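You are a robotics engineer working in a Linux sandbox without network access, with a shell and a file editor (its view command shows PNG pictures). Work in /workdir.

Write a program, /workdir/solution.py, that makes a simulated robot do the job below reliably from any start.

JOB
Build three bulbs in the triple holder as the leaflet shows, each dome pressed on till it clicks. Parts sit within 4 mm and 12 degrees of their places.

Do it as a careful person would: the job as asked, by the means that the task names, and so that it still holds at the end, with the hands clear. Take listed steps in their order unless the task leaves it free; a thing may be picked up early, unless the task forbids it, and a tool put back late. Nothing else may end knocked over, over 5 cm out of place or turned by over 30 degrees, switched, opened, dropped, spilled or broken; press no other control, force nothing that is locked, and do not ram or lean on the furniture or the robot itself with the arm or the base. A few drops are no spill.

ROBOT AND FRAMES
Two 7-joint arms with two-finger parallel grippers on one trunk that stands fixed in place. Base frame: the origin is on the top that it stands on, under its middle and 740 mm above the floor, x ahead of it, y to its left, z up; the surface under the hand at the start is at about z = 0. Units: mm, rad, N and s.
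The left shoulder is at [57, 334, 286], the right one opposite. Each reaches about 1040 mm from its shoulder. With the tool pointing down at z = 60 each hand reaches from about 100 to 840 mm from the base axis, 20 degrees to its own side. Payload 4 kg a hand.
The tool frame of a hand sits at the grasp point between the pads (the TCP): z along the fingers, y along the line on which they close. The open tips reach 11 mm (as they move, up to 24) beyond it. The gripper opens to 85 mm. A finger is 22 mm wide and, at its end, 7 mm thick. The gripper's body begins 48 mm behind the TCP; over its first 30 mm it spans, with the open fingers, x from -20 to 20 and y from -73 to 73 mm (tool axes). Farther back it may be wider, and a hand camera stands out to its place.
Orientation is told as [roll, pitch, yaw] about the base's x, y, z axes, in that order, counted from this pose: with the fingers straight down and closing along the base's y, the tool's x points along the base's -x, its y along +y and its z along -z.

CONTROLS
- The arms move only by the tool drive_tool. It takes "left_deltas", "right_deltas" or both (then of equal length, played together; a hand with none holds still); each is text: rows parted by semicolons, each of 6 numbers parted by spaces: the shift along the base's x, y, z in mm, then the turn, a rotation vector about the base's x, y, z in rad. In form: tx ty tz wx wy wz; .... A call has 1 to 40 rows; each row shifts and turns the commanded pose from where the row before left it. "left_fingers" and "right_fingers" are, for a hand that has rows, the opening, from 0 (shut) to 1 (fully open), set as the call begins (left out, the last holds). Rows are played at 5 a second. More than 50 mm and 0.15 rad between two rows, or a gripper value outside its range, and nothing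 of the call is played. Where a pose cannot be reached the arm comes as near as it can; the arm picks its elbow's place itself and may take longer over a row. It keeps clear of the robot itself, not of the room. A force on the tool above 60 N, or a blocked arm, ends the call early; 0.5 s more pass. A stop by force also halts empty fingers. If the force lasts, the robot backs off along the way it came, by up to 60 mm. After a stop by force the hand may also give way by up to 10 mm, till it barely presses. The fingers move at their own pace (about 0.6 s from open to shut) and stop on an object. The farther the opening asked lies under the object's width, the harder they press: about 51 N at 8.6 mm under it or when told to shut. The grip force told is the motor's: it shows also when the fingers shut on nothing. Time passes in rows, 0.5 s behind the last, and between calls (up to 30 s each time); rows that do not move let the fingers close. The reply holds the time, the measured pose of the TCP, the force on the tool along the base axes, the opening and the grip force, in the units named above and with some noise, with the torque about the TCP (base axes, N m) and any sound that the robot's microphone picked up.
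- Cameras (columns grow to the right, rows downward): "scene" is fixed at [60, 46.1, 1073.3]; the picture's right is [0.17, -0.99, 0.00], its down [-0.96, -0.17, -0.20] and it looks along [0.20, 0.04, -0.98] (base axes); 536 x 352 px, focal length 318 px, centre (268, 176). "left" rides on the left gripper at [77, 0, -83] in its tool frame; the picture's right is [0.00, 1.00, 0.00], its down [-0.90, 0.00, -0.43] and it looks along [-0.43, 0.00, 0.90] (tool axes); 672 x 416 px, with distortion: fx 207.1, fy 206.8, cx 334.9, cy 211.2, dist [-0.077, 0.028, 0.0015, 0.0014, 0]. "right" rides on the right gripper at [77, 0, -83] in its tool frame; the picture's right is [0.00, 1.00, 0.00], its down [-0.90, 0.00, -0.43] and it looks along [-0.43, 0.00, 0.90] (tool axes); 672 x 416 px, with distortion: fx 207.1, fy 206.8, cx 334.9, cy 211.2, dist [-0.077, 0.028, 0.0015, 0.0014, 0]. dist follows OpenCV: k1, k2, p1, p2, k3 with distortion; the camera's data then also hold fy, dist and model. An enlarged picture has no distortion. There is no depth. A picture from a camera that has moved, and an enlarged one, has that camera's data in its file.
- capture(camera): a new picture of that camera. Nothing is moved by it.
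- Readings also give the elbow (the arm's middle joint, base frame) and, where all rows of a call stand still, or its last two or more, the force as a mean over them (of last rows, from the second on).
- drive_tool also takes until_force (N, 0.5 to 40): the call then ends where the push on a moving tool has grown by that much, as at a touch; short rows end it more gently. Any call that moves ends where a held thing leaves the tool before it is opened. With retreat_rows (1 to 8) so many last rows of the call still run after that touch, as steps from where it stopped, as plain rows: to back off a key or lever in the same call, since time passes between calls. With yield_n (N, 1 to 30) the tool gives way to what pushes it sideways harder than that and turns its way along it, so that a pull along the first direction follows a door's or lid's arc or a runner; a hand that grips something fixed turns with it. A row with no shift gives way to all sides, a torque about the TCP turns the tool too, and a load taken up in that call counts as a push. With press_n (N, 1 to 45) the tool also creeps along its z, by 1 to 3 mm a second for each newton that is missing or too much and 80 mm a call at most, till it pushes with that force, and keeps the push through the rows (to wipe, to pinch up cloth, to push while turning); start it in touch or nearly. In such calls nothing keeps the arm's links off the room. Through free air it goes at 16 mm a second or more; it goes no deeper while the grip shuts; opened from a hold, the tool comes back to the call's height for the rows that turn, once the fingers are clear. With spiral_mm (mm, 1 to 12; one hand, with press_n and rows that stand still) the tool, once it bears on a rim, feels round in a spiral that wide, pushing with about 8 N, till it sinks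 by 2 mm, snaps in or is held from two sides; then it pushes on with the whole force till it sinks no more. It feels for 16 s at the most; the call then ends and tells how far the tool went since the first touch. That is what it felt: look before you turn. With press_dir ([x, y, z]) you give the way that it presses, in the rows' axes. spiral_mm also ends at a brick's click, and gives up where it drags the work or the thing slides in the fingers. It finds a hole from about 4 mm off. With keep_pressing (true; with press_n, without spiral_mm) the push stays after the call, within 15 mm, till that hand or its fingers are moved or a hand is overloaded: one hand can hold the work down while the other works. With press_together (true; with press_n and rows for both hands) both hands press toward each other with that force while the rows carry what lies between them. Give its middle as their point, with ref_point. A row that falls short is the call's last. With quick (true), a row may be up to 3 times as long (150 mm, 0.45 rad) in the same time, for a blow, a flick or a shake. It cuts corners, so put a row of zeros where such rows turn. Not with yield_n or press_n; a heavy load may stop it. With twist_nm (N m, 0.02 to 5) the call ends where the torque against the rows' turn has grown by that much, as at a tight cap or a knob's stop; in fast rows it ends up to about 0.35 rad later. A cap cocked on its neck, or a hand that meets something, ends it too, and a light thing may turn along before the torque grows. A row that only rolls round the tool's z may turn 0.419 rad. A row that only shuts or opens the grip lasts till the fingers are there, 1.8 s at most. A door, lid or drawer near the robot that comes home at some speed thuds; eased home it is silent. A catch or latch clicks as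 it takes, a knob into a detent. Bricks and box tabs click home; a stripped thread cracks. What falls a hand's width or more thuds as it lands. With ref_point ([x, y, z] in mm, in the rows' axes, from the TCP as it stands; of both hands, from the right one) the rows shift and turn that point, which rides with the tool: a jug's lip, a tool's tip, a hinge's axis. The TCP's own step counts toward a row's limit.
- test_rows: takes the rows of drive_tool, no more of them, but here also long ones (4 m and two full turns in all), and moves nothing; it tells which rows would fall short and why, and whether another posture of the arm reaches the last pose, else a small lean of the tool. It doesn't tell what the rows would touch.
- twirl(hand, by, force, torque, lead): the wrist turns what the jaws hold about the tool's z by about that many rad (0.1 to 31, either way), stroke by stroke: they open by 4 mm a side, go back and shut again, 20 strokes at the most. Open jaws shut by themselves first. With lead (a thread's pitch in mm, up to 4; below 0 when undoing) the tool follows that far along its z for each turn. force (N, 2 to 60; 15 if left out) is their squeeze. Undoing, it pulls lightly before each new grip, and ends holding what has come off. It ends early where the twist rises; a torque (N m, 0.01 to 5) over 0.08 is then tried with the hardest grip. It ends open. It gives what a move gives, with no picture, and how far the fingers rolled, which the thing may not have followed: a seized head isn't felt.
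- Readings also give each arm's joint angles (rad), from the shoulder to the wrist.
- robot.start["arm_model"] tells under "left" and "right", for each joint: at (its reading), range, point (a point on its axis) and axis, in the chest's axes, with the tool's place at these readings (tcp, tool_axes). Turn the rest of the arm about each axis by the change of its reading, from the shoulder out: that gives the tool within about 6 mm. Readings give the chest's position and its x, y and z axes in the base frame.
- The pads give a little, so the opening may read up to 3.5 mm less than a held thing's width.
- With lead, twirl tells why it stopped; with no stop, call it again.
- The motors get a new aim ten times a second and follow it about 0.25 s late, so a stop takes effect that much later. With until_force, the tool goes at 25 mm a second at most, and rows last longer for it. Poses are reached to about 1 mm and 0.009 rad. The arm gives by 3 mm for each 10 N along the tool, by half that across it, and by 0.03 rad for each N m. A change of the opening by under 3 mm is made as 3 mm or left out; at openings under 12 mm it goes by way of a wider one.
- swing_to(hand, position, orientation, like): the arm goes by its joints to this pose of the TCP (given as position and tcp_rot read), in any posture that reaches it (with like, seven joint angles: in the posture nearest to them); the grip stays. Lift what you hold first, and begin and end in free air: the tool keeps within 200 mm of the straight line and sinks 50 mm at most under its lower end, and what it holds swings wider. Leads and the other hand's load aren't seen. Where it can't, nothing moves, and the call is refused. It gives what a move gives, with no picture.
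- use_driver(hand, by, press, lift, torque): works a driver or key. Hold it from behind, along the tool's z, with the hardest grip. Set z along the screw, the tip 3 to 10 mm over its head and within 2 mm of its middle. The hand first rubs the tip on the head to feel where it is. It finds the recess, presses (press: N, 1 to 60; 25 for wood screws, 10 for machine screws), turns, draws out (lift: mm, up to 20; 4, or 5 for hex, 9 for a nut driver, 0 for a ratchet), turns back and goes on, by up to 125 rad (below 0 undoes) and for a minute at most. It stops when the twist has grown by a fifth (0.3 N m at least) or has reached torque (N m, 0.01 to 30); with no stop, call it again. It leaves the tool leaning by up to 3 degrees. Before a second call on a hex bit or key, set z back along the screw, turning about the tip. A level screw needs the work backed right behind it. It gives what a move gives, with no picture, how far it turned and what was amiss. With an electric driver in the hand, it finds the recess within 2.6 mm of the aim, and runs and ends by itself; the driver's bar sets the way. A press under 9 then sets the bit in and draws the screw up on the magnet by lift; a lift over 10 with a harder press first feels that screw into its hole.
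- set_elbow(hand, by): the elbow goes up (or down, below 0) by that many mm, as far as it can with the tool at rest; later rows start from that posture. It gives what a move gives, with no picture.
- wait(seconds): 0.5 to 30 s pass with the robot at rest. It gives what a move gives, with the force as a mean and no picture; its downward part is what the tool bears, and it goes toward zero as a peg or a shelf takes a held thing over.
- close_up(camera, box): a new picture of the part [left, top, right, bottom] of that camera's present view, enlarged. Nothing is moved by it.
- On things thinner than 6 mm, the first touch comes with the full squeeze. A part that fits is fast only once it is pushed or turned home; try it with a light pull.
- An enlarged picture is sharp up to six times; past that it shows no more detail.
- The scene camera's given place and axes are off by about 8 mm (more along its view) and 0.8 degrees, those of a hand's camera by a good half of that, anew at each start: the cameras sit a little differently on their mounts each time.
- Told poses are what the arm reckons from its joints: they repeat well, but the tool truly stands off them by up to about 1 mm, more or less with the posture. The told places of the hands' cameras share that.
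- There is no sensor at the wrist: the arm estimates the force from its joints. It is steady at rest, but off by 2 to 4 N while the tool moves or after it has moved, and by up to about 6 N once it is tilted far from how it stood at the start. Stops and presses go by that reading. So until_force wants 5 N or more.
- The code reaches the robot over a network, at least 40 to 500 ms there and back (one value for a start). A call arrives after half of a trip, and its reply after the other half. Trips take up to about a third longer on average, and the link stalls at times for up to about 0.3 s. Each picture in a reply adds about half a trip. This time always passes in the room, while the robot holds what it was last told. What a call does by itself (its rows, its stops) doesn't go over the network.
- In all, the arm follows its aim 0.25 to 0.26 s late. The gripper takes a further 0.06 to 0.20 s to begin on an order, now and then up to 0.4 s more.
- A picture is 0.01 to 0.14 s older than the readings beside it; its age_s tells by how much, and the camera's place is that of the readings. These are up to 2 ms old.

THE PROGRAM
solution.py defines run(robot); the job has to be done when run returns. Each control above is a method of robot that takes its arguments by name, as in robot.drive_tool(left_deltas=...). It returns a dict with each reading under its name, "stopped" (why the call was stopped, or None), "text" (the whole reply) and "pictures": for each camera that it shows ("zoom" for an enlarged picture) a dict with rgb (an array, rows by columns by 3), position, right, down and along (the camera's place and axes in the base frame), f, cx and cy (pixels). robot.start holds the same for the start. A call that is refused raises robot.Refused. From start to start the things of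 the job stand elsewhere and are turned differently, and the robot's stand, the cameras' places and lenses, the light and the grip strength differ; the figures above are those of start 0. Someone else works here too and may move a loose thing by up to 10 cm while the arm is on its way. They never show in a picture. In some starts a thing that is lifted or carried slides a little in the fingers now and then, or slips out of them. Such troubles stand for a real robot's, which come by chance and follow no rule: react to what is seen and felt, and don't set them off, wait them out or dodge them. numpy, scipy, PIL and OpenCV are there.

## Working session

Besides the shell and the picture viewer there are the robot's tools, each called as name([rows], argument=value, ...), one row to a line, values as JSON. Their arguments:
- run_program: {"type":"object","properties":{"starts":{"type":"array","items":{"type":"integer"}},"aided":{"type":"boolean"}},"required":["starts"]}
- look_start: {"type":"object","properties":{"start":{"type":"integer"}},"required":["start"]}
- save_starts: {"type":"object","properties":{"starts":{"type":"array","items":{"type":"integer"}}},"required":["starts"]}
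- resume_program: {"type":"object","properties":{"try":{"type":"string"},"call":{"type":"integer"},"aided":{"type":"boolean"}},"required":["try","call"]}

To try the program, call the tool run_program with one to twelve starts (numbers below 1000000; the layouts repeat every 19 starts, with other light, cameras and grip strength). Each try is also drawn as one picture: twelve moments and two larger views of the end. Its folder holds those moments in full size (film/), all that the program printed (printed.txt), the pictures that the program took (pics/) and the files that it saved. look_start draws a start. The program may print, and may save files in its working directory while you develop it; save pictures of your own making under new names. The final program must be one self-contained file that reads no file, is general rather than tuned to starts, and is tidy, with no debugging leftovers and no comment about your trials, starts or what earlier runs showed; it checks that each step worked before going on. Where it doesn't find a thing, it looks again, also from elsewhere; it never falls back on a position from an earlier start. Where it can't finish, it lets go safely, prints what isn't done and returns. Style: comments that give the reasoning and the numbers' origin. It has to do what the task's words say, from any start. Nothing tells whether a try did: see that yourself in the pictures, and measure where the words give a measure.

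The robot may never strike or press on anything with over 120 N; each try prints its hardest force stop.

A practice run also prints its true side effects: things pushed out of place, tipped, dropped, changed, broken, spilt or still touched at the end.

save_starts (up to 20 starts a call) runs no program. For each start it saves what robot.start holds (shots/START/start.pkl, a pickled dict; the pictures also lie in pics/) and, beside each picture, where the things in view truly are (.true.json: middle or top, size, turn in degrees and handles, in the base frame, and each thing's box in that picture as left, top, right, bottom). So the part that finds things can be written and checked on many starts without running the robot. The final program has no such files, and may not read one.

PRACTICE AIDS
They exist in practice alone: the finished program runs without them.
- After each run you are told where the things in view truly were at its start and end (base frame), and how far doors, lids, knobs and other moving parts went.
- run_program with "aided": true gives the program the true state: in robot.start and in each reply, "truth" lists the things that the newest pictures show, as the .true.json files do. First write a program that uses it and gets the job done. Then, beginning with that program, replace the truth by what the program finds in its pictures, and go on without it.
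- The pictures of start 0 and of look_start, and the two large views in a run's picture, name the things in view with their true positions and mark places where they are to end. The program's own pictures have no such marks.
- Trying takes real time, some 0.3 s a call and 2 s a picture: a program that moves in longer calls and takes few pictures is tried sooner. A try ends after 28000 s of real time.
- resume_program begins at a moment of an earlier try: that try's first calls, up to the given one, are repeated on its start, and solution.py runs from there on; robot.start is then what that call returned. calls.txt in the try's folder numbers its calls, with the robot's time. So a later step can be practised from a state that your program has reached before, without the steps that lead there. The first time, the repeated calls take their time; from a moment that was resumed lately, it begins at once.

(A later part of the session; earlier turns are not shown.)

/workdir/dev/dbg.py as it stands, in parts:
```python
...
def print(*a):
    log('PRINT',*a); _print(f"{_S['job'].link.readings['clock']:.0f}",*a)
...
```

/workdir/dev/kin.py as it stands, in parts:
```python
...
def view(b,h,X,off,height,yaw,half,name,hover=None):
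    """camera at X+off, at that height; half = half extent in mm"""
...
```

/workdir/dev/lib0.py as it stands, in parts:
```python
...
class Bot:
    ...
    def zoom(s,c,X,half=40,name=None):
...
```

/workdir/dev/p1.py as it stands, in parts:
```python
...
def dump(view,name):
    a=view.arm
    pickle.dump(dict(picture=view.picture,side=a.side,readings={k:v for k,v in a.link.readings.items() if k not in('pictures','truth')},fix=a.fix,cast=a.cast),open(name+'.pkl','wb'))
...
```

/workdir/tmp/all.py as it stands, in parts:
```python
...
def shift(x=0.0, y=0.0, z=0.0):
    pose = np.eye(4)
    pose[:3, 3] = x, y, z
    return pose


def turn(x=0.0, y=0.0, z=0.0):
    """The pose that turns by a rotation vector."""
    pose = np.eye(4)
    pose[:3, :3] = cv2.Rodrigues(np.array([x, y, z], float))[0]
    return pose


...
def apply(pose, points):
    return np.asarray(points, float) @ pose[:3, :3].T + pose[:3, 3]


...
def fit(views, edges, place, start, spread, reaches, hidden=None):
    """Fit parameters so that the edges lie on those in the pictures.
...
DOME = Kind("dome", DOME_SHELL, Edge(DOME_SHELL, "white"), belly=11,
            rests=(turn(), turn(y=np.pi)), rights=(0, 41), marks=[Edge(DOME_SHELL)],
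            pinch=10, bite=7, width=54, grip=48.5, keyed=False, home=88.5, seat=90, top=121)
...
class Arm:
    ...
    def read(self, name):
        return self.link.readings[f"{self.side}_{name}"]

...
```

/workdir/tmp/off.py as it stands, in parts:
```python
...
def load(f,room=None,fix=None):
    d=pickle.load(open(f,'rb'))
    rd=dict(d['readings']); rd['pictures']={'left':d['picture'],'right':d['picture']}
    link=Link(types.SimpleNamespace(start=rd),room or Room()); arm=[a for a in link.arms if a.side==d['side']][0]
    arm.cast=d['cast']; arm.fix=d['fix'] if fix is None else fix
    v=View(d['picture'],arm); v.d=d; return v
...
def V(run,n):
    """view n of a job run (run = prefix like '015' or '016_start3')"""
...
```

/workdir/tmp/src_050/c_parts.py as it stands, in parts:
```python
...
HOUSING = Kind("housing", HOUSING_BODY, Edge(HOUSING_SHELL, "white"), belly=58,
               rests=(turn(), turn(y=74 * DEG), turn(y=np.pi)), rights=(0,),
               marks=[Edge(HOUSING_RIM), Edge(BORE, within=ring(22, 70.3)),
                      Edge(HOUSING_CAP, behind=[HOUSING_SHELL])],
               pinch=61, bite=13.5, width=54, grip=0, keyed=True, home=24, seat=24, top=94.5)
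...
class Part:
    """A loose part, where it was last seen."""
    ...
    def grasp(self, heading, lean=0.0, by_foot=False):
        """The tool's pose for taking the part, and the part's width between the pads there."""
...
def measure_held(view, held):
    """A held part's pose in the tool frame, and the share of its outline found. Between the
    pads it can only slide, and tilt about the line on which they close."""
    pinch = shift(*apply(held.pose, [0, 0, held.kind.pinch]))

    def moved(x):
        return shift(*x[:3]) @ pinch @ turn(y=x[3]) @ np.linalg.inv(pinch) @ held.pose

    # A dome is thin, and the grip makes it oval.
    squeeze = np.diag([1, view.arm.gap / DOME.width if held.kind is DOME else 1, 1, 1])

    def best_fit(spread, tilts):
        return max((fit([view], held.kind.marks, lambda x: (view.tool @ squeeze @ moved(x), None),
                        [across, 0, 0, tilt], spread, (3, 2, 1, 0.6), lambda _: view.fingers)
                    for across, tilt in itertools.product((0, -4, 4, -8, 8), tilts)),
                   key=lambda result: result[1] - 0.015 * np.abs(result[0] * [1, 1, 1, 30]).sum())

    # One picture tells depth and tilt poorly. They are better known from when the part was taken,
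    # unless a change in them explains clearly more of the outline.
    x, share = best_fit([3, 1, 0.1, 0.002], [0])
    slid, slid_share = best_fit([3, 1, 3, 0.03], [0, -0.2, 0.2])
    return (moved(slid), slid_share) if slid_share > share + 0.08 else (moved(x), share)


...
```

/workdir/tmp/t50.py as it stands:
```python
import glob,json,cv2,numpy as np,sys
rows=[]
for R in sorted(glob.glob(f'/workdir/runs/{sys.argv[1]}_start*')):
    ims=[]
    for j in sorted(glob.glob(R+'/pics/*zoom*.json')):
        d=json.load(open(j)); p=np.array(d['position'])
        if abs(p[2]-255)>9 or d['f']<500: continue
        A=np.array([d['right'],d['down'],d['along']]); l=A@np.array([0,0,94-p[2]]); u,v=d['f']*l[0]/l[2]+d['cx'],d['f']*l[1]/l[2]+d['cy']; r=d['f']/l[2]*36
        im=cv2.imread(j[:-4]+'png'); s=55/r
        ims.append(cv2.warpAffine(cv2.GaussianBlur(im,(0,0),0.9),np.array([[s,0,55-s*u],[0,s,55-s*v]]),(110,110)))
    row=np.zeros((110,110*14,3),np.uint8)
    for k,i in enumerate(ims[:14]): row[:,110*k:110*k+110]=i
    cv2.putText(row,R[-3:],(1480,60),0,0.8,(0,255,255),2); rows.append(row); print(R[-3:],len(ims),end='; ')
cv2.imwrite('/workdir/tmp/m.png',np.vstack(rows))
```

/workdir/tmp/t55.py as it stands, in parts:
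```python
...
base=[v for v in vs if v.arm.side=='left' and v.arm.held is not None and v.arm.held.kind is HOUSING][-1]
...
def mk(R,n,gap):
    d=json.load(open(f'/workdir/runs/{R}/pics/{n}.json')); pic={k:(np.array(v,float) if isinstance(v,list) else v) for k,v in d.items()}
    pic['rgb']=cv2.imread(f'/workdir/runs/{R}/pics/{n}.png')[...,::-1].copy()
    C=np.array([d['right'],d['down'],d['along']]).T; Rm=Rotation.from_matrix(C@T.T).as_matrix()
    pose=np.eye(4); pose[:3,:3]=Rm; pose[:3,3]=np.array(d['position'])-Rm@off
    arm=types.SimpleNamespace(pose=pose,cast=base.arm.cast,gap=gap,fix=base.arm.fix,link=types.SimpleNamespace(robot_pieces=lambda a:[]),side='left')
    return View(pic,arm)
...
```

View /workdir/tmp/m.png

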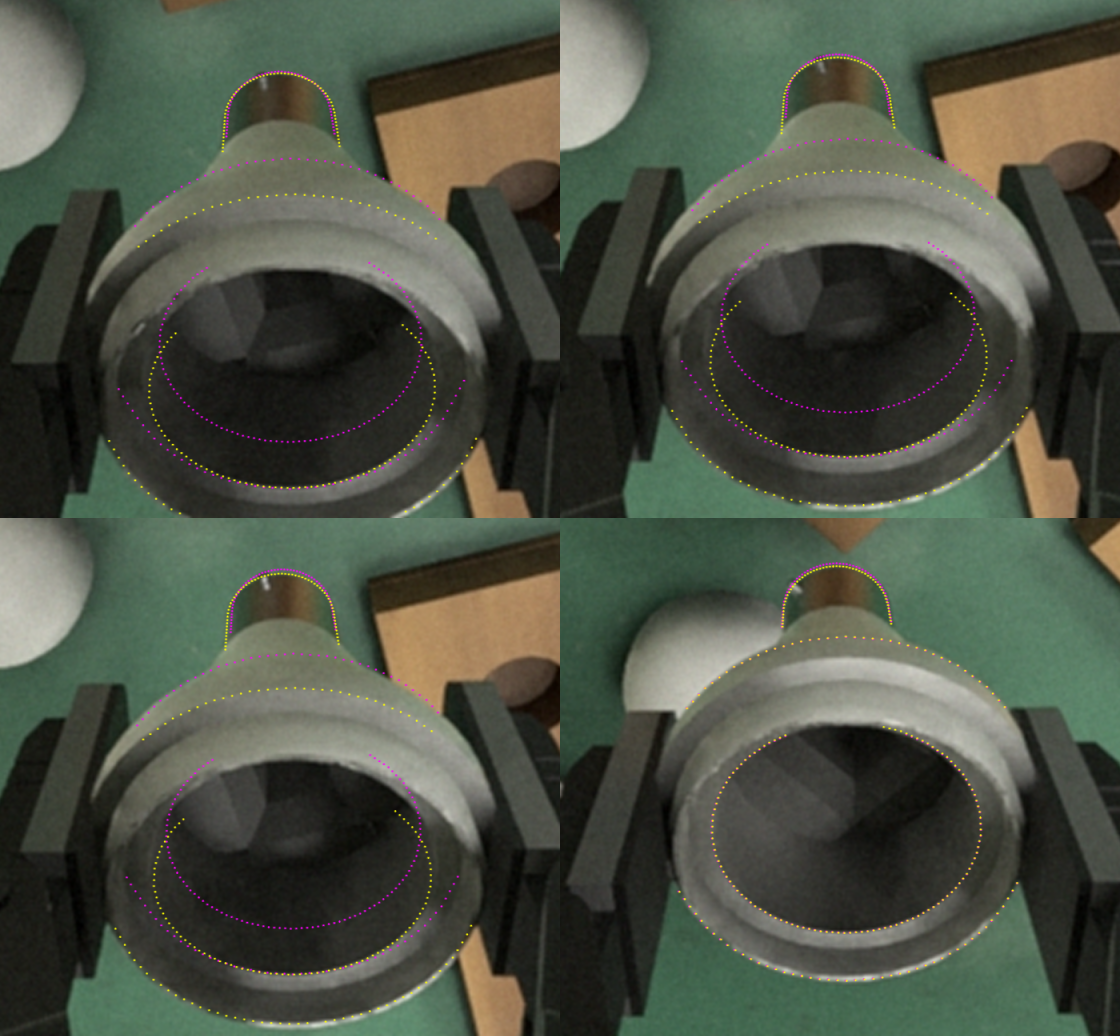

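```bash
cd /workdir && grep -n "measure_held" src/*.py; ls -d runs/0{3,4,5}*_start* | sed 's/_start.*//' | uniq -c | tr '\n' ' '; echo; cat > tmp/t56.py <<'EOF'
exec(open('/workdir/tmp/off.py').read())
from multiprocessing import Pool
def both(view, held):
    pinch = shift(*apply(held.pose, [0, 0, held.kind.pinch]))
    def moved(x): return shift(*x[:3]) @ pinch @ turn(y=x[3]) @ np.linalg.inv(pinch) @ held.pose
    squeeze = np.diag([1, view.arm.gap / DOME.width if held.kind is DOME else 1, 1, 1])
    def fits(spread, depths, tilts):
        return [fit([view], held.kind.marks, lambda x: (view.tool @ squeeze @ moved(x), None),
                        [across, 0, depth, tilt], spread, (3, 2, 1, 0.6), lambda _: view.fingers)
                    for across, depth, tilt in itertools.product((0, -4, 4, -8, 8), depths, tilts)]
    return fits([3,1,.1,.002],[0],[0]), fits([3,1,3,.03],[0],[0,-.2,.2]), fits([3,1,3,.03],[-8,8],[0]), fits([3,1,3,.03],[-8,8],[-.2,.2])
def one(R):
    run=os.path.basename(R); out=[]
    for f in sorted(glob.glob(R+'/v[0-9]*.pkl')):
        d=pickle.load(open(f,'rb'))
        if not d.get('held') or d['picture']['f']<230: continue
        v=V(run,int(f[-7:-4])); t=time.process_time()
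        out.append((run,v.n,v.arm.held.kind.name,both(v,v.arm.held),time.process_time()-t))
    return out
if __name__=='__main__':
    Rs=sorted(glob.glob('/workdir/runs/03[34]_start*')+glob.glob('/workdir/runs/04[0479]_start*')+glob.glob('/workdir/runs/051_start*'))
    with Pool(os.cpu_count()) as p: o=sum(p.map(one,Rs,1),[])
    pickle.dump(o,open('/workdir/tmp/t56.pkl','wb')); print(len(Rs),len(o),np.mean([x[4] for x in o]))
EOF
nproc; OMP_NUM_THREADS=1 OPENBLAS_NUM_THREADS=1 timeout 3000 python tmp/t56.py
```

```text
src/c_parts.py:220:def measure_held(view, held):
src/f_job.py:454:            pose, share = measure_held(view, held)
      1 runs/031       1 runs/032       8 runs/033      12 runs/034       6 runs/035       1 runs/036       1 runs/037       1 runs/038       1 runs/039       8 runs/040       1 runs/041       1 runs/042       1 runs/043       1 runs/044       1 runs/045       1 runs/046      12 runs/047      12 runs/048       1 runs/049      12 runs/050       2 runs/051 
2
44 504 0.987570910585317
```

```bash
cd /workdir && cmp solution.py tmp/final_050.py && echo "solution.py = verified build" ; ls -la tmp/t56.pkl; cat > tmp/t57.py <<'EOF'
import pickle,numpy as np
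np.set_printoptions(precision=2,suppress=True,linewidth=170)
o=pickle.load(open('/workdir/tmp/t56.pkl','rb'))
key=lambda r:r[1]-.015*np.abs(r[0]*[1,1,1,30]).sum()
def pick(a,b):
    a=max(a,key=key); b=max(b,key=key); return b if b[1]>a[1]+.08 else a
for name,sel in (('depth only',lambda f:f[1]+f[2]),('depth+tilt',lambda f:f[1]+f[2]+f[3])):
    print(name)
    for run,n,k,f,t in o:
        old,new=pick(f[0],f[1]),pick(f[0],sel(f))
        if np.abs((old[0]-new[0])*[1,1,1,30]).max()>.2: print(' ',run,n,k,old[0],round(old[1],2),'->',new[0],round(new[1],2))
for k in sorted({x[2] for x in o}):
    s=[pick(f[0],f[1])[1] for _,_,kk,f,_ in o if kk==k]; print(k,len(s),np.percentile(s,[0,2,10,50,90]))
print('slides seen by the present fit')
for run,n,k,f,t in o:
    x,s=pick(f[0],f[1])
    if abs(x[2])>1.5 or abs(x[0])>3 or abs(x[3])>.05: print(' ',run,n,k,x,round(s,2))
EOF
python tmp/t57.py
```

```text
solution.py = verified build
-rw-r--r-- 1 agent agent 2188765 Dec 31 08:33 tmp/t56.pkl
depth only
  033_start44 56 diode plate [-1.38 -0.11  2.06 -0.  ] 0.9 -> [-1.13 -0.12  1.71 -0.  ] 0.9
  033_start47 71 diode plate [ 0.42  0.91 -1.44 -0.  ] 0.95 -> [ 0.81  0.92 -1.92 -0.  ] 0.96
  034_start51 42 driver [-0.08 -1.75 -0.01  0.  ] 0.7 -> [ 1.63 -1.51 -2.6  -0.  ] 0.82
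  034_start54 25 housing [-7.34 -0.83  0.   -0.  ] 0.52 -> [ -0.19  -1.07 -12.74  -0.02] 0.9
  034_start54 26 housing [-0.82  0.77  0.02  0.  ] 0.5 -> [  2.53  -0.02 -10.66   0.05] 0.87
  034_start54 27 housing [ 0.04 -0.56  0.   -0.  ] 0.6 -> [  3.16  -0.73 -10.6    0.04] 0.85
  034_start54 28 housing [ 0.21 -0.35  0.01 -0.  ] 0.52 -> [  3.09  -0.35 -10.43   0.04] 0.86
  034_start58 38 driver [ 0.08 -1.21 -0.    0.  ] 0.73 -> [-1.41 -1.14  2.32  0.02] 0.82
  034_start59 59 diode plate [-1.1   1.24  5.85 -0.01] 0.95 -> [-0.86  1.24  5.51 -0.01] 0.97
  034_start60 63 diode plate [-0.4   0.22  2.96 -0.  ] 0.94 -> [-0.1   0.22  2.54 -0.  ] 0.94
  034_start65 25 housing [ 0.29 -0.67  0.03 -0.  ] 0.86 -> [ 0.15 -0.67  0.25 -0.  ] 0.94
  040_start112 98 diode plate [ 1.16 -0.45 -2.1  -0.  ] 0.97 -> [ 0.99 -0.44 -1.89 -0.  ] 0.97
  047_start123 36 driver [ 0.22 -0.99  0.01 -0.  ] 0.78 -> [-1.97 -0.98  3.19  0.01] 0.86
  047_start125 59 diode plate [-1.91 -0.31  3.19 -0.1 ] 0.92 -> [-2.37 -0.29  3.79 -0.06] 0.93
  047_start129 59 diode plate [-0.2  -0.35  2.11  0.  ] 0.98 -> [ 0.02 -0.34  1.84  0.  ] 0.99
depth+tilt
  033_start44 56 diode plate [-1.38 -0.11  2.06 -0.  ] 0.9 -> [-1.13 -0.12  1.71 -0.  ] 0.9
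  033_start47 71 diode plate [ 0.42  0.91 -1.44 -0.  ] 0.95 -> [ 0.81  0.92 -1.92 -0.  ] 0.96
  034_start51 42 driver [-0.08 -1.75 -0.01  0.  ] 0.7 -> [ 1.63 -1.51 -2.6  -0.  ] 0.82
  034_start54 25 housing [-7.34 -0.83  0.   -0.  ] 0.52 -> [ -0.19  -1.07 -12.74  -0.02] 0.9
  034_start54 26 housing [-0.82  0.77  0.02  0.  ] 0.5 -> [  2.53  -0.02 -10.66   0.05] 0.87
  034_start54 27 housing [ 0.04 -0.56  0.   -0.  ] 0.6 -> [  3.16  -0.73 -10.6    0.04] 0.85
  034_start54 28 housing [ 0.21 -0.35  0.01 -0.  ] 0.52 -> [  3.09  -0.35 -10.43   0.04] 0.86
  034_start58 38 driver [ 0.08 -1.21 -0.    0.  ] 0.73 -> [-1.41 -1.14  2.32  0.02] 0.82
  034_start59 59 diode plate [-1.1   1.24  5.85 -0.01] 0.95 -> [-0.86  1.24  5.51 -0.01] 0.97
  034_start60 63 diode plate [-0.4   0.22  2.96 -0.  ] 0.94 -> [-0.1   0.22  2.54 -0.  ] 0.94
  034_start65 25 housing [ 0.29 -0.67  0.03 -0.  ] 0.86 -> [ 0.15 -0.67  0.25 -0.  ] 0.94
  040_start112 98 diode plate [ 1.16 -0.45 -2.1  -0.  ] 0.97 -> [ 0.99 -0.44 -1.89 -0.  ] 0.97
  047_start123 36 driver [ 0.22 -0.99  0.01 -0.  ] 0.78 -> [-1.97 -0.98  3.19  0.01] 0.86
  047_start123 51 diode plate [ 1.82 -1.13 -1.29 -0.05] 1.0 -> [ 1.24 -1.12 -0.69 -0.04] 0.98
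  047_start123 56 diode plate [ 1.63 -1.43  0.02  0.  ] 0.86 -> [ 1.05 -1.41  0.67  0.06] 0.94
  047_start129 59 diode plate [-0.2  -0.35  2.11  0.  ] 0.98 -> [ 0.02 -0.34  1.84  0.  ] 0.99
diode plate 128 [0.69 0.79 0.85 0.91 0.98]
dome 119 [0.94 0.95 0.96 1.   1.  ]
driver 124 [0.55 0.7  0.76 0.83 0.94]
housing 133 [0.5  0.57 0.87 0.93 0.97]
slides seen by the present fit
  033_start44 56 diode plate [-1.38 -0.11  2.06 -0.  ] 0.9
  033_start47 61 diode plate [ 0.44  1.38  2.7  -0.01] 0.87
  033_start50 61 diode plate [ 0.29 -0.1   5.32 -0.  ] 0.93
  034_start54 25 housing [-7.34 -0.83  0.   -0.  ] 0.52
  034_start59 59 diode plate [-1.1   1.24  5.85 -0.01] 0.95
  034_start60 63 diode plate [-0.4   0.22  2.96 -0.  ] 0.94
  034_start65 30 housing [-0.11 -0.52 -3.57 -0.  ] 0.93
  040_start111 110 dome [-0.04 -0.23  1.68 -0.01] 0.98
  040_start112 98 diode plate [ 1.16 -0.45 -2.1  -0.  ] 0.97
  047_start125 59 diode plate [-1.91 -0.31  3.19 -0.1 ] 0.92
  047_start126 30 housing [ 0.31 -0.34 -7.07 -0.01] 0.93
  047_start127 25 housing [ 0.63  0.08 -3.5  -0.01] 0.92
  047_start127 45 driver [-3.2   1.05 -0.01  0.  ] 0.79
  047_start127 51 diode plate [ 1.02  0.25  1.81 -0.01] 0.93
  047_start127 79 dome [ 0.04 -1.3  -3.    0.01] 0.98
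  047_start129 25 housing [-0.41 -0.53 -4.43 -0.01] 0.91
  047_start129 59 diode plate [-0.2  -0.35  2.11  0.  ] 0.98
  049_start136 20 housing [-0.18 -1.05 -3.95 -0.01] 0.95
  051_start150 33 housing [-0.55 -0.37 -4.29 -0.  ] 0.94
```

```bash
cd /workdir && python - <<'EOF'
p='src/c_parts.py'; s=open(p).read()
for old,new in [
('    def best_fit(spread, tilts):\n','    def best_fit(spread, depths, tilts):\n'),
('[across, 0, 0, tilt], spread,','[across, 0, depth, tilt], spread,'),
('for across, tilt in itertools.product((0, -4, 4, -8, 8), tilts)),','for across, depth, tilt in itertools.product((0, -4, 4, -8, 8), depths, tilts)),'),
('''    # unless a change in them explains clearly more of the outline.
    x, share = best_fit([3, 1, 0.1, 0.002], [0])
    slid, slid_share = best_fit([3, 1, 3, 0.03], [0, -0.2, 0.2])
''','''    # unless a change in them explains clearly more of the outline. A housing can ride up between
    # the pads by the whole bite, further than one fit reaches, so it is also sought from 8 mm up.
    x, share = best_fit([3, 1, 0.1, 0.002], [0], [0])
    slid, slid_share = best_fit([3, 1, 3, 0.03], [0, -8] if held.kind is HOUSING else [0], [0, -0.2, 0.2])
''')]:
    assert s.count(old)==1,old; s=s.replace(old,new)
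open(p,'w').write(s)
EOF
cat > tmp/t58.py <<'EOF'
exec(open('/workdir/tmp/t55.py').read().split("if __name__")[0])
for n in ('213_zoom','222_zoom','230_zoom','239_zoom','277_zoom'):
    v=mk('050_start150',n,base.arm.gap); g,_=Part(HOUSING,np.eye(4)).grasp(0.0); held=Part(HOUSING,np.linalg.inv(g))
    p,s=measure_held(v,held); print(n,p[:3,3],round(s,2))
o=pickle.load(open('/workdir/tmp/t56.pkl','rb'))
key=lambda r:r[1]-.015*np.abs(r[0]*[1,1,1,30]).sum()
cnt=0
for run,n,k,f,t in o:
    if k!='housing': continue
    cnt+=1
    a,b=max(f[0],key=key),max(f[1],key=key); old=b if b[1]>a[1]+.08 else a
    b=max(f[1]+[r for r in f[2][0::2]]+[r for i,r in enumerate(f[3]) if i%4<2],key=key); new=b if b[1]>a[1]+.08 else a
    if np.abs((old[0]-new[0])*[1,1,1,30]).max()>.1: print(run,n,old[0],round(old[1],2),'->',new[0],round(new[1],2))
print(cnt,'housing pictures')
EOF
python tmp/t58.py; grep -n "def socket_solids" -A8 src/*.py; sed -n '/def set_down/,/def find_seat/p' src/f_job.py; ./build.sh final && python tmp/unused.py; awk 'length>120' solution.py | wc -l; diff solution.py tmp/final_050.py
```

```text
base 33 [-3.21 -2.94 -6.4  -0.    0.01 -0.01] 51.7 [-0.32  0.   69.  ] [265.4  17.2 126.9] [245.8 -57.2 209.4]
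[ 76.94  -0.55 -82.5 ]
213_zoom [-0.04 -0.35 55.48] 0.88
222_zoom [-1.61 -0.16 58.  ] 0.92
230_zoom [-0.7  -0.35 55.53] 0.9
239_zoom [-0.81 -0.26 55.6 ] 0.91
277_zoom [ 0.63 -0.38 67.96] 0.88
034_start54 25 [-7.34 -0.83  0.   -0.  ] 0.52 -> [ -0.19  -1.07 -12.74  -0.02] 0.9
034_start54 26 [-0.82  0.77  0.02  0.  ] 0.5 -> [  2.53  -0.02 -10.66   0.05] 0.87
034_start54 27 [ 0.04 -0.56  0.   -0.  ] 0.6 -> [  3.16  -0.73 -10.6    0.04] 0.85
034_start54 28 [ 0.21 -0.35  0.01 -0.  ] 0.52 -> [  3.09  -0.35 -10.43   0.04] 0.86
133 housing pictures
src/d_room.py:172:    def socket_solids(self):
src/d_room.py-173-        places = [apply(self.holder, [(index - 1) * PITCH, 0, 0]) for index in range(3)]
src/d_room.py-174-        # An empty socket is 44 high on a flange of radius 24; a bulb has a radius of 27.
src/d_room.py-175-        return [Solid(x, y, 0, 0, 0, 28 if top else 24, top or 44.0)
src/d_room.py-176-                for (x, y, _), top in zip(places, self.built)]
src/d_room.py-177-
src/d_room.py-178-    def fixture_pieces(self):
src/d_room.py-179-        """Convex pieces over what could be taken for a loose part and is none."""
src/d_room.py-180-        return [solid_points(solid) for solid in [self.leaflet] + self.socket_solids()]
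    def set_down(self, arm):
        """Put the held part on a free spot, if possible on one from where it can go on."""
        held, spots = arm.held, self.spots()

        def landed(pose, upright):
            part = Part(held.kind, pose @ held.pose)
            if upright and not part.upright:
                part.pose = shift(*part.middle[:2])
            part.tries, part.trust = held.tries, 0.5
            return part

        def leads_on(part):
            return any(self.deliveries(part, self.open_sockets(part.kind)) if part.upright
                       else self.removals(part, upright=True))

        for choosy, upright in ((True, True), (True, False), (False, True), (False, False)):
            for pose in itertools.islice(self.landings(arm, held, arm.gap, spots, upright), 18):
                part, hover = landed(pose, upright), shift(z=12) @ pose
                if choosy and not leads_on(part):
                    continue
                if arm.go(hover, then=[(hover, pose, False)]):
                    arm.feel(shift(z=-4) @ pose, 6, step=1.5)
                    arm.let_go(arm.gap + SPARE)
                    self.room.parts.insert(0, part)
                    arm.back_off(HOVER)
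                    return
        raise Trouble(f"no place to set a {held.kind.name} down")

    def shed(self, arm):
        """Lay down a part that has slipped, on the spot if there is room, unless it has fallen already."""
        kind = arm.held.kind
        arm.drive([arm.pose] * 4)
        if arm.gap < kind.grip + 1.5:
            arm.held = None
            return
        here, gap = arm.pose, min(arm.gap + SPARE, FULL_GAP)
        height = apply(here, hand_points(arm.gap))[:, 2].min() - 2
        below = np.r_[apply(here, [0, 0, tip_reach(arm.gap)])[:2], 0]
        for spot in [below] + sorted(self.spots(), key=lambda spot: apart(spot, below)):
            low = shift(*spot - below - [0, 0, height]) @ here
            # No part can hang more than 75 mm under the fingertips.
            hover = shift(z=min(height, 75) if spot is below else 75) @ low
            if self.room.room_around(spot) > 30 and arm.room_at(low, gap) > NEAR and arm.go(hover):
                arm.feel(low, 6)
                arm.let_go(gap)
                self.room.parts.insert(0, Part(kind, shift(*spot)))
                return
        raise Trouble(f"no place to lay a {kind.name} down")

    def find_seat(self, view, arm, socket, hidden):
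0
635c635
<     def best_fit(spread, depths, tilts):
---
>     def best_fit(spread, tilts):
637,638c637,638
<                         [across, 0, depth, tilt], spread, (3, 2, 1, 0.6), lambda _: view.fingers)
<                     for across, depth, tilt in itertools.product((0, -4, 4, -8, 8), depths, tilts)),
---
>                         [across, 0, 0, tilt], spread, (3, 2, 1, 0.6), lambda _: view.fingers)
>                     for across, tilt in itertools.product((0, -4, 4, -8, 8), tilts)),
642,645c642,644
<     # unless a change in them explains clearly more of the outline. A housing can ride up between
<     # the pads by the whole bite, further than one fit reaches, so it is also sought from 8 mm up.
<     x, share = best_fit([3, 1, 0.1, 0.002], [0], [0])
<     slid, slid_share = best_fit([3, 1, 3, 0.03], [0, -8] if held.kind is HOUSING else [0], [0, -0.2, 0.2])
---
>     # unless a change in them explains clearly more of the outline.
>     x, share = best_fit([3, 1, 0.1, 0.002], [0])
>     slid, slid_share = best_fit([3, 1, 3, 0.03], [0, -0.2, 0.2])
```

run_program(starts=[156,157,158,159,160,161,162,163,164,165,166,167], aided=false)

```text
start 156: the program ran to its end; ended at 739 s after 461 calls; force stops 0; side effects: none; picture: runs/052_start156/film.png
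truly, at the start (base frame, mm): bulb housing middle [86.0, 131.0, 35.0], turned -51.0 degrees; lamp driver middle [168.0, -272.0, 19.0], turned 132.0 degrees; diode plate middle [449.0, -274.0, 8.0], turned -143.0 degrees; bulb housing middle [195.0, 20.0, 35.0], turned -34.0 degrees; lamp driver middle [356.0, -514.0, 19.0], turned -44.0 degrees; diode plate middle [414.0, -185.0, 8.0], turned 20.0 degrees; bulb housing middle [196.0, -120.0, 35.0], turned -46.0 degrees; lamp driver middle [428.0, -398.0, 19.0], turned 135.0 degrees; diode plate middle [416.0, -485.0, 8.0], turned 124.0 degrees; bulb dome middle [358.0, 250.0, 16.0], turned -24.0 degrees; bulb dome middle [423.0, 111.0, 16.0], turned -117.0 degrees; bulb dome middle [415.0, -74.0, 16.0], turned -19.0 degrees; leaflet middle [606.0, -87.0, 133.0], turned -89.0 degrees; housing board middle [260.0, 120.0, 11.0], turned -90.0 degrees; driver board block middle [250.0, -450.0, 9.0], turned -90.0 degrees
truly, at the end (base frame, mm): bulb housing middle [300.0, -85.0, 59.0], turned -91.0 degrees; bulb housing middle [300.0, -175.0, 59.0], turned -89.0 degrees; bulb housing middle [300.0, -265.0, 59.0], turned -90.0 degrees; bulb dome middle [300.0, -85.0, 104.0], turned -56.0 degrees; bulb dome middle [300.0, -175.0, 104.0], turned -147.0 degrees; bulb dome middle [300.0, -265.0, 104.0], turned -49.0 degrees; driver board block middle [250.0, -450.0, 9.0], turned -90.0 degrees
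All three bulbs are built.

start 157: the program ran to its end; ended at 895 s after 524 calls; force stops 0; side effects: none; picture: runs/052_start157/film.png
truly, at the start (base frame, mm): bulb housing middle [482.0, 253.0, 35.0], turned 3.0 degrees; lamp driver middle [416.0, -355.0, 19.0], turned -82.0 degrees; diode plate middle [399.0, -116.0, 8.0], turned 102.0 degrees; bulb housing middle [232.0, -5.0, 35.0], turned 10.0 degrees; lamp driver middle [354.0, -468.0, 19.0], turned -12.0 degrees; diode plate middle [323.0, -307.0, 8.0], turned 160.0 degrees; bulb housing middle [130.0, -51.0, 35.0], turned 160.0 degrees; diode plate middle [108.0, -216.0, 8.0], turned -58.0 degrees; bulb dome middle [456.0, -195.0, 16.0], turned 84.0 degrees; bulb dome middle [445.0, -34.0, 16.0], turned -171.0 degrees; bulb dome middle [430.0, 421.0, 16.0], turned 86.0 degrees; leaflet middle [611.0, -189.0, 133.0], turned -92.0 degrees; housing board middle [260.0, 220.0, 11.0], turned -90.0 degrees; driver board block middle [250.0, -350.0, 9.0], turned -90.0 degrees
truly, at the end (base frame, mm): bulb housing middle [300.0, 15.0, 59.0], turned -90.0 degrees; bulb housing middle [300.0, -75.0, 59.0], turned 91.0 degrees; bulb housing middle [300.0, -165.0, 59.0], turned -89.0 degrees; bulb dome middle [300.0, -165.0, 104.0], turned 53.0 degrees; bulb dome middle [300.0, -75.0, 104.0], turned -171.0 degrees; bulb dome middle [300.0, 15.0, 104.0], turned 26.0 degrees; driver board block middle [250.0, -350.0, 9.0], turned -90.0 degrees
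Trying again: a driver is not where it was.
Trying again: a dome has moved.
All three bulbs are built.

start 158: the program ran to its end; ended at 611 s after 453 calls; force stops 0; side effects: none; picture: runs/052_start158/film.png
truly, at the start (base frame, mm): bulb housing middle [299.0, 410.0, 35.0], turned -126.0 degrees; lamp driver middle [400.0, -300.0, 19.0], turned 17.0 degrees; diode plate middle [315.0, -526.0, 8.0], turned -169.0 degrees; bulb housing middle [47.0, 150.0, 35.0], turned -128.0 degrees; lamp driver middle [410.0, -226.0, 19.0], turned 5.0 degrees; diode plate middle [196.0, -166.0, 8.0], turned 41.0 degrees; bulb housing middle [165.0, 102.0, 35.0], turned -73.0 degrees; lamp driver middle [343.0, -393.0, 19.0], turned 14.0 degrees; diode plate middle [330.0, -264.0, 8.0], turned 117.0 degrees; bulb dome middle [111.0, -117.0, 16.0], turned -27.0 degrees; bulb dome middle [374.0, 183.0, 16.0], turned 17.0 degrees; bulb dome middle [406.0, -19.0, 16.0], turned 112.0 degrees; leaflet middle [588.0, -141.0, 133.0], turned -90.0 degrees; housing board middle [263.0, 271.0, 11.0], turned -95.0 degrees
truly, at the end (base frame, mm): bulb housing middle [300.0, 15.0, 59.0], turned 91.0 degrees; diode plate middle [300.0, -164.0, 98.0], turned -110.0 degrees; bulb housing middle [300.0, -75.0, 59.0], turned 90.0 degrees; bulb housing middle [300.0, -165.0, 59.0], turned -90.0 degrees; bulb dome middle [300.0, -165.0, 104.0], turned 32.0 degrees; bulb dome middle [300.0, 15.0, 104.0], turned -13.0 degrees; bulb dome middle [300.0, -75.0, 104.0], turned 140.0 degrees; driver board block middle [250.0, -350.0, 9.0], turned -90.0 degrees
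All three bulbs are built.

start 159: the program ran to its end; ended at 736 s after 447 calls; force stops 0; side effects: none; picture: runs/052_start159/film.png
truly, at the start (base frame, mm): bulb housing middle [352.0, 222.0, 35.0], turned 172.0 degrees; lamp driver middle [390.0, -178.0, 19.0], turned 48.0 degrees; diode plate middle [161.0, -212.0, 8.0], turned -27.0 degrees; bulb housing middle [425.0, -116.0, 35.0], turned 94.0 degrees; diode plate middle [359.0, -340.0, 8.0], turned 0.0 degrees; bulb housing middle [159.0, -22.0, 35.0], turned -126.0 degrees; lamp driver middle [311.0, -426.0, 19.0], turned -110.0 degrees; diode plate middle [436.0, -310.0, 8.0], turned 2.0 degrees; bulb dome middle [387.0, 391.0, 16.0], turned -104.0 degrees; bulb dome middle [171.0, 101.0, 16.0], turned -132.0 degrees; bulb dome middle [346.0, 66.0, 16.0], turned -176.0 degrees; leaflet middle [627.0, -50.0, 133.0], turned -89.0 degrees; housing board middle [260.0, 170.0, 11.0], turned -90.0 degrees; driver board block middle [250.0, -400.0, 9.0], turned -90.0 degrees
truly, at the end (base frame, mm): bulb housing middle [300.0, -35.0, 59.0], turned 89.0 degrees; bulb housing middle [300.0, -214.0, 59.0], turned 88.0 degrees; bulb housing middle [300.0, -125.0, 59.0], turned 89.0 degrees; bulb dome middle [300.0, -35.0, 104.0], turned -162.0 degrees; bulb dome middle [300.0, -125.0, 104.0], turned -161.0 degrees; bulb dome middle [300.0, -214.0, 104.0], turned 134.0 degrees; driver board block middle [250.0, -400.0, 9.0], turned -90.0 degrees
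All three bulbs are built.

start 160: the program ran to its end; ended at 898 s after 531 calls; force stops 0; side effects: none; picture: runs/052_start160/film.png
truly, at the start (base frame, mm): bulb housing middle [383.0, 158.0, 35.0], turned 59.0 degrees; diode plate middle [396.0, -325.0, 8.0], turned -152.0 degrees; bulb housing middle [445.0, 284.0, 35.0], turned -93.0 degrees; lamp driver middle [353.0, -249.0, 19.0], turned 119.0 degrees; diode plate middle [390.0, -447.0, 8.0], turned 30.0 degrees; bulb housing middle [139.0, -4.0, 35.0], turned -158.0 degrees; lamp driver middle [316.0, -409.0, 19.0], turned -47.0 degrees; diode plate middle [137.0, -248.0, 8.0], turned 70.0 degrees; bulb dome middle [68.0, 165.0, 16.0], turned -110.0 degrees; bulb dome middle [422.0, -214.0, 16.0], turned -139.0 degrees; bulb dome middle [537.0, 74.0, 16.0], turned 100.0 degrees; housing board middle [224.0, 62.0, 11.0], turned -114.0 degrees; leaflet middle [593.0, -264.0, 133.0], turned -87.0 degrees; tray middle [370.0, 750.0, 14.0], turned -90.0 degrees
truly, at the end (base frame, mm): bulb housing middle [300.0, -174.0, 59.0], turned 90.0 degrees; bulb housing middle [300.0, -85.0, 59.0], turned -90.0 degrees; bulb housing middle [300.0, -265.0, 59.0], turned -91.0 degrees; diode plate middle [301.0, -85.0, 98.0], turned 70.0 degrees; bulb dome middle [300.0, -85.0, 104.0], turned -140.0 degrees; bulb dome middle [300.0, -265.0, 104.0], turned -167.0 degrees; bulb dome middle [300.0, -174.0, 104.0], turned 69.0 degrees; driver board block middle [250.0, -450.0, 9.0], turned -90.0 degrees
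All three bulbs are built.

start 161: the program ran to its end; ended at 627 s after 417 calls; force stops 0; side effects: none; picture: runs/052_start161/film.png
truly, at the start (base frame, mm): bulb housing middle [237.0, -101.0, 35.0], turned 102.0 degrees; lamp driver middle [320.0, -354.0, 19.0], turned 143.0 degrees; diode plate middle [408.0, -460.0, 8.0], turned -122.0 degrees; bulb housing middle [378.0, -57.0, 35.0], turned 127.0 degrees; lamp driver middle [670.0, -245.0, 19.0], turned -144.0 degrees; diode plate middle [662.0, -100.0, 8.0], turned 66.0 degrees; bulb housing middle [333.0, 57.0, 35.0], turned -73.0 degrees; lamp driver middle [572.0, -134.0, 19.0], turned -77.0 degrees; diode plate middle [533.0, -522.0, 8.0], turned 105.0 degrees; bulb dome middle [310.0, -268.0, 16.0], turned 175.0 degrees; bulb dome middle [236.0, 94.0, 16.0], turned -118.0 degrees; bulb dome middle [119.0, 163.0, 16.0], turned -28.0 degrees; leaflet middle [492.0, 154.0, 133.0], turned -39.0 degrees; driver board block middle [495.0, -354.0, 9.0], turned -45.0 degrees
truly, at the end (base frame, mm): bulb housing middle [336.0, -123.0, 59.0], turned 135.0 degrees; bulb housing middle [400.0, -187.0, 59.0], turned 136.0 degrees; bulb housing middle [272.0, -60.0, 59.0], turned -45.0 degrees; bulb dome middle [400.0, -187.0, 104.0], turned -172.0 degrees; bulb dome middle [336.0, -123.0, 104.0], turned -103.0 degrees; bulb dome middle [272.0, -60.0, 104.0], turned -42.0 degrees; leaflet middle [492.0, 154.0, 133.0], turned -39.0 degrees
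All three bulbs are built.

start 162: the program ran to its end; ended at 759 s after 559 calls; force stops 0; side effects: none; picture: runs/052_start162/film.png
truly, at the start (base frame, mm): bulb housing middle [82.0, 194.0, 35.0], turned 109.0 degrees; lamp driver middle [483.0, -365.0, 19.0], turned 2.0 degrees; diode plate middle [202.0, -134.0, 8.0], turned -142.0 degrees; bulb housing middle [346.0, 157.0, 35.0], turned 96.0 degrees; lamp driver middle [208.0, -485.0, 19.0], turned -18.0 degrees; diode plate middle [379.0, -453.0, 8.0], turned 53.0 degrees; bulb housing middle [233.0, 36.0, 35.0], turned -179.0 degrees; lamp driver middle [375.0, -295.0, 19.0], turned 60.0 degrees; diode plate middle [415.0, -204.0, 8.0], turned 152.0 degrees; bulb dome middle [509.0, 173.0, 16.0], turned 56.0 degrees; bulb dome middle [445.0, -2.0, 16.0], turned 179.0 degrees; bulb dome middle [362.0, 444.0, 16.0], turned -6.0 degrees; leaflet middle [603.0, -150.0, 133.0], turned -90.0 degrees; housing board middle [260.0, 220.0, 11.0], turned -90.0 degrees
truly, at the end (base frame, mm): bulb housing middle [300.0, 15.0, 59.0], turned 91.0 degrees; diode plate middle [300.0, 14.0, 98.0], turned -140.0 degrees; bulb housing middle [300.0, -75.0, 59.0], turned -89.0 degrees; bulb housing middle [300.0, -165.0, 59.0], turned -90.0 degrees; bulb dome middle [300.0, -75.0, 104.0], turned 31.0 degrees; bulb dome middle [300.0, -165.0, 104.0], turned 152.0 degrees; bulb dome middle [300.0, 15.0, 104.0], turned -61.0 degrees; driver board block middle [250.0, -350.0, 9.0], turned -90.0 degrees
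Trying again: a housing has moved.
All three bulbs are built.

start 163: the program ran to its end; ended at 742 s after 511 calls; force stops 0; side effects: none; picture: runs/052_start163/film.png
truly, at the start (base frame, mm): bulb housing middle [461.0, 68.0, 35.0], turned 45.0 degrees; lamp driver middle [132.0, -217.0, 19.0], turned 21.0 degrees; diode plate middle [233.0, -109.0, 8.0], turned 174.0 degrees; bulb housing middle [96.0, 108.0, 35.0], turned 42.0 degrees; lamp driver middle [90.0, -139.0, 19.0], turned -95.0 degrees; diode plate middle [416.0, -230.0, 8.0], turned -16.0 degrees; bulb housing middle [197.0, -30.0, 35.0], turned -25.0 degrees; diode plate middle [448.0, -101.0, 8.0], turned -95.0 degrees; bulb dome middle [355.0, 405.0, 16.0], turned 0.0 degrees; bulb dome middle [245.0, 524.0, 16.0], turned 157.0 degrees; bulb dome middle [533.0, 353.0, 16.0], turned -177.0 degrees; leaflet middle [623.0, 17.0, 133.0], turned -89.0 degrees; driver board block middle [250.0, -250.0, 9.0], turned -90.0 degrees; housing board middle [260.0, 320.0, 11.0], turned -90.0 degrees
truly, at the end (base frame, mm): bulb housing middle [300.0, 25.0, 59.0], turned 93.0 degrees; bulb housing middle [300.0, 115.0, 59.0], turned -90.0 degrees; bulb housing middle [300.0, -65.0, 59.0], turned -91.0 degrees; bulb dome middle [300.0, 25.0, 104.0], turned -68.0 degrees; bulb dome middle [300.0, 115.0, 104.0], turned 66.0 degrees; bulb dome middle [300.0, -65.0, 104.0], turned 154.0 degrees; driver board block middle [250.0, -250.0, 9.0], turned -90.0 degrees
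All three bulbs are built.

start 164: the program ran to its end; ended at 747 s after 492 calls; force stops 0; side effects: none; picture: runs/052_start164/film.png
truly, at the start (base frame, mm): bulb housing middle [175.0, -48.0, 35.0], turned -160.0 degrees; lamp driver middle [220.0, -286.0, 19.0], turned 141.0 degrees; diode plate middle [431.0, -377.0, 8.0], turned -2.0 degrees; bulb housing middle [311.0, 193.0, 35.0], turned 71.0 degrees; lamp driver middle [367.0, -404.0, 19.0], turned -23.0 degrees; diode plate middle [96.0, -167.0, 8.0], turned 38.0 degrees; bulb housing middle [404.0, -228.0, 35.0], turned 6.0 degrees; lamp driver middle [454.0, -469.0, 19.0], turned 142.0 degrees; diode plate middle [331.0, -546.0, 8.0], turned 124.0 degrees; bulb dome middle [400.0, -125.0, 16.0], turned 4.0 degrees; bulb dome middle [509.0, 61.0, 16.0], turned 96.0 degrees; bulb dome middle [515.0, 216.0, 16.0], turned 55.0 degrees; leaflet middle [587.0, -282.0, 133.0], turned -88.0 degrees; driver board block middle [250.0, -450.0, 9.0], turned -90.0 degrees; housing board middle [275.0, 140.0, 11.0], turned -69.0 degrees
truly, at the end (base frame, mm): bulb housing middle [300.0, -174.0, 59.0], turned 91.0 degrees; bulb housing middle [300.0, -85.0, 59.0], turned 90.0 degrees; diode plate middle [300.0, -85.0, 98.0], turned 40.0 degrees; bulb housing middle [300.0, -265.0, 59.0], turned 90.0 degrees; bulb dome middle [300.0, -265.0, 104.0], turned -26.0 degrees; bulb dome middle [300.0, -174.0, 104.0], turned 64.0 degrees; bulb dome middle [300.0, -85.0, 104.0], turned 25.0 degrees; driver board block middle [250.0, -450.0, 9.0], turned -90.0 degrees
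Trying again: a diode plate has moved.
All three bulbs are built.

start 165: the program ran to its end; ended at 641 s after 463 calls; force stops 0; side effects: none; picture: runs/052_start165/film.png
truly, at the start (base frame, mm): bulb housing middle [454.0, 59.0, 35.0], turned -58.0 degrees; lamp driver middle [377.0, -226.0, 19.0], turned -164.0 degrees; diode plate middle [393.0, -145.0, 8.0], turned -159.0 degrees; bulb housing middle [160.0, -19.0, 35.0], turned 135.0 degrees; lamp driver middle [377.0, -285.0, 19.0], turned 157.0 degrees; diode plate middle [366.0, -531.0, 8.0], turned -52.0 degrees; bulb housing middle [175.0, 214.0, 35.0], turned -25.0 degrees; lamp driver middle [373.0, -464.0, 19.0], turned 143.0 degrees; diode plate middle [179.0, -383.0, 8.0], turned -101.0 degrees; bulb dome middle [139.0, -175.0, 16.0], turned -163.0 degrees; bulb dome middle [567.0, 119.0, 16.0], turned 75.0 degrees; bulb dome middle [348.0, 150.0, 16.0], turned 173.0 degrees; leaflet middle [577.0, -224.0, 133.0], turned -85.0 degrees; housing board middle [260.0, 120.0, 11.0], turned -90.0 degrees; driver board block middle [250.0, -450.0, 9.0], turned -90.0 degrees
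truly, at the end (base frame, mm): bulb housing middle [300.0, -175.0, 59.0], turned -89.0 degrees; bulb housing middle [300.0, -264.0, 59.0], turned 87.0 degrees; bulb housing middle [300.0, -85.0, 59.0], turned -89.0 degrees; bulb dome middle [300.0, -264.0, 104.0], turned -162.0 degrees; bulb dome middle [300.0, -175.0, 104.0], turned 74.0 degrees; bulb dome middle [300.0, -85.0, 104.0], turned 143.0 degrees; driver board block middle [250.0, -450.0, 9.0], turned -90.0 degrees
All three bulbs are built.

start 166: the program ran to its end; ended at 741 s after 498 calls; force stops 0; side effects: none; picture: runs/052_start166/film.png
truly, at the start (base frame, mm): bulb housing middle [70.0, 99.0, 35.0], turned 46.0 degrees; diode plate middle [395.0, -304.0, 8.0], turned -15.0 degrees; bulb housing middle [181.0, -129.0, 35.0], turned 149.0 degrees; lamp driver middle [356.0, -452.0, 19.0], turned -46.0 degrees; diode plate middle [397.0, -186.0, 8.0], turned -93.0 degrees; bulb housing middle [411.0, -105.0, 35.0], turned -148.0 degrees; lamp driver middle [349.0, -510.0, 19.0], turned 76.0 degrees; diode plate middle [360.0, -394.0, 8.0], turned 78.0 degrees; bulb dome middle [377.0, 178.0, 16.0], turned 46.0 degrees; bulb dome middle [432.0, -15.0, 16.0], turned -160.0 degrees; bulb dome middle [105.0, -26.0, 16.0], turned 175.0 degrees; leaflet middle [616.0, -174.0, 133.0], turned -93.0 degrees; housing board middle [260.0, 120.0, 11.0], turned -90.0 degrees; driver board block middle [250.0, -450.0, 9.0], turned -90.0 degrees
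truly, at the end (base frame, mm): bulb housing middle [300.0, -85.0, 59.0], turned 90.0 degrees; bulb housing middle [300.0, -265.0, 59.0], turned 89.0 degrees; bulb housing middle [300.0, -175.0, 59.0], turned -90.0 degrees; bulb dome middle [300.0, -85.0, 104.0], turned 17.0 degrees; bulb dome middle [300.0, -175.0, 104.0], turned -160.0 degrees; bulb dome middle [300.0, -265.0, 104.0], turned 175.0 degrees; driver board block middle [250.0, -450.0, 9.0], turned -90.0 degrees
All three bulbs are built.

start 167: the program ran to its end; ended at 838 s after 550 calls; force stops 0; side effects: none; picture: runs/052_start167/film.png
truly, at the start (base frame, mm): bulb housing middle [135.0, -18.0, 35.0], turned -171.0 degrees; lamp driver middle [147.0, -269.0, 19.0], turned -168.0 degrees; diode plate middle [142.0, -205.0, 8.0], turned 121.0 degrees; bulb housing middle [142.0, -120.0, 35.0], turned 139.0 degrees; lamp driver middle [61.0, -256.0, 19.0], turned 34.0 degrees; diode plate middle [344.0, -424.0, 8.0], turned -149.0 degrees; bulb housing middle [189.0, 74.0, 35.0], turned -55.0 degrees; lamp driver middle [122.0, -441.0, 19.0], turned 7.0 degrees; diode plate middle [376.0, -272.0, 8.0], turned 85.0 degrees; bulb dome middle [371.0, -189.0, 16.0], turned -91.0 degrees; bulb dome middle [435.0, 201.0, 16.0], turned 161.0 degrees; bulb dome middle [358.0, 68.0, 16.0], turned -166.0 degrees; leaflet middle [542.0, -157.0, 133.0], turned -86.0 degrees; driver board block middle [200.0, -450.0, 9.0], turned -90.0 degrees; housing board middle [205.0, 159.0, 11.0], turned -63.0 degrees
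truly, at the end (base frame, mm): bulb housing middle [250.0, -175.0, 59.0], turned -89.0 degrees; diode plate middle [250.0, -85.0, 98.0], turned 122.0 degrees; bulb housing middle [250.0, -265.0, 59.0], turned 90.0 degrees; bulb housing middle [250.0, -85.0, 59.0], turned -90.0 degrees; bulb dome middle [250.0, -265.0, 104.0], turned -92.0 degrees; bulb dome middle [250.0, -85.0, 104.0], turned 103.0 degrees; bulb dome middle [250.0, -175.0, 104.0], turned 156.0 degrees; driver board block middle [200.0, -450.0, 9.0], turned -90.0 degrees; tray middle [320.0, 750.0, 14.0], turned -90.0 degrees
All three bulbs are built.
```

```bash
cd /workdir && cp solution.py tmp/final_052.py && rm -rf tmp/src_052 && cp -r src tmp/src_052 && cmp solution.py runs/052_start167/solution.py && echo same && python tmp/t50.py 052 && cp tmp/m.png tmp/sheet052.png; echo; cat > tmp/t59.py <<'EOF'
import cv2,numpy as np,glob,sys
# every picture of a try as a small tile, to find the retries
for s in sys.argv[1:]:
    ims=[]
    for f in sorted(glob.glob(f'/workdir/runs/052_start{s}/pics/*zoom.png'))[4:]:
        im=cv2.resize(cv2.imread(f),(168,104),interpolation=cv2.INTER_AREA); cv2.putText(im,f[-12:-9],(2,13),0,.45,(0,255,255),1); ims.append(im)
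    while len(ims)%10: ims.append(np.zeros_like(ims[0]))
    cv2.imwrite(f'/workdir/tmp/all{s}.png',np.vstack([np.hstack(ims[i:i+10]) for i in range(0,len(ims),10)]))
EOF
python tmp/t59.py 157 162 164; grep -n "raise Trouble" src/f_job.py | grep -i "moved\|where it was"; sed -n '/def press/,/^    def [a-oq-z]/p' src/f_job.py | head -60
```

```text
same
156 12; 157 12; 158 12; 159 12; 160 12; 161 12; 162 12; 163 12; 164 12; 165 12; 166 12; 167 12; 
160:            raise Trouble(f"a {part.kind.name} is not where it was")
353:                raise Trouble(f"a {kind.name} has moved")
    def press(self, arm, socket):
        """Press a dome on its crown, harder each time, till it clicks."""
        def clicked():
            return any("snap" in sound for sound in self.link.sounds)

        # Under load the arm gives away from its base, by up to 5 mm, so it starts a little short.
        self.touch(arm, socket, DOME.top, short=1.5)
        # A push fit takes 5 to 45 N; no more is used than this one needs.
        for force in (20, 30, 38, 45, 45):
            if not clicked():
                arm.drive([arm.pose] * 7, press_n=force)
        arm.back_off(25)
        if not clicked():
            raise Trouble("a dome did not click")

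    def finish(self, socket):
```

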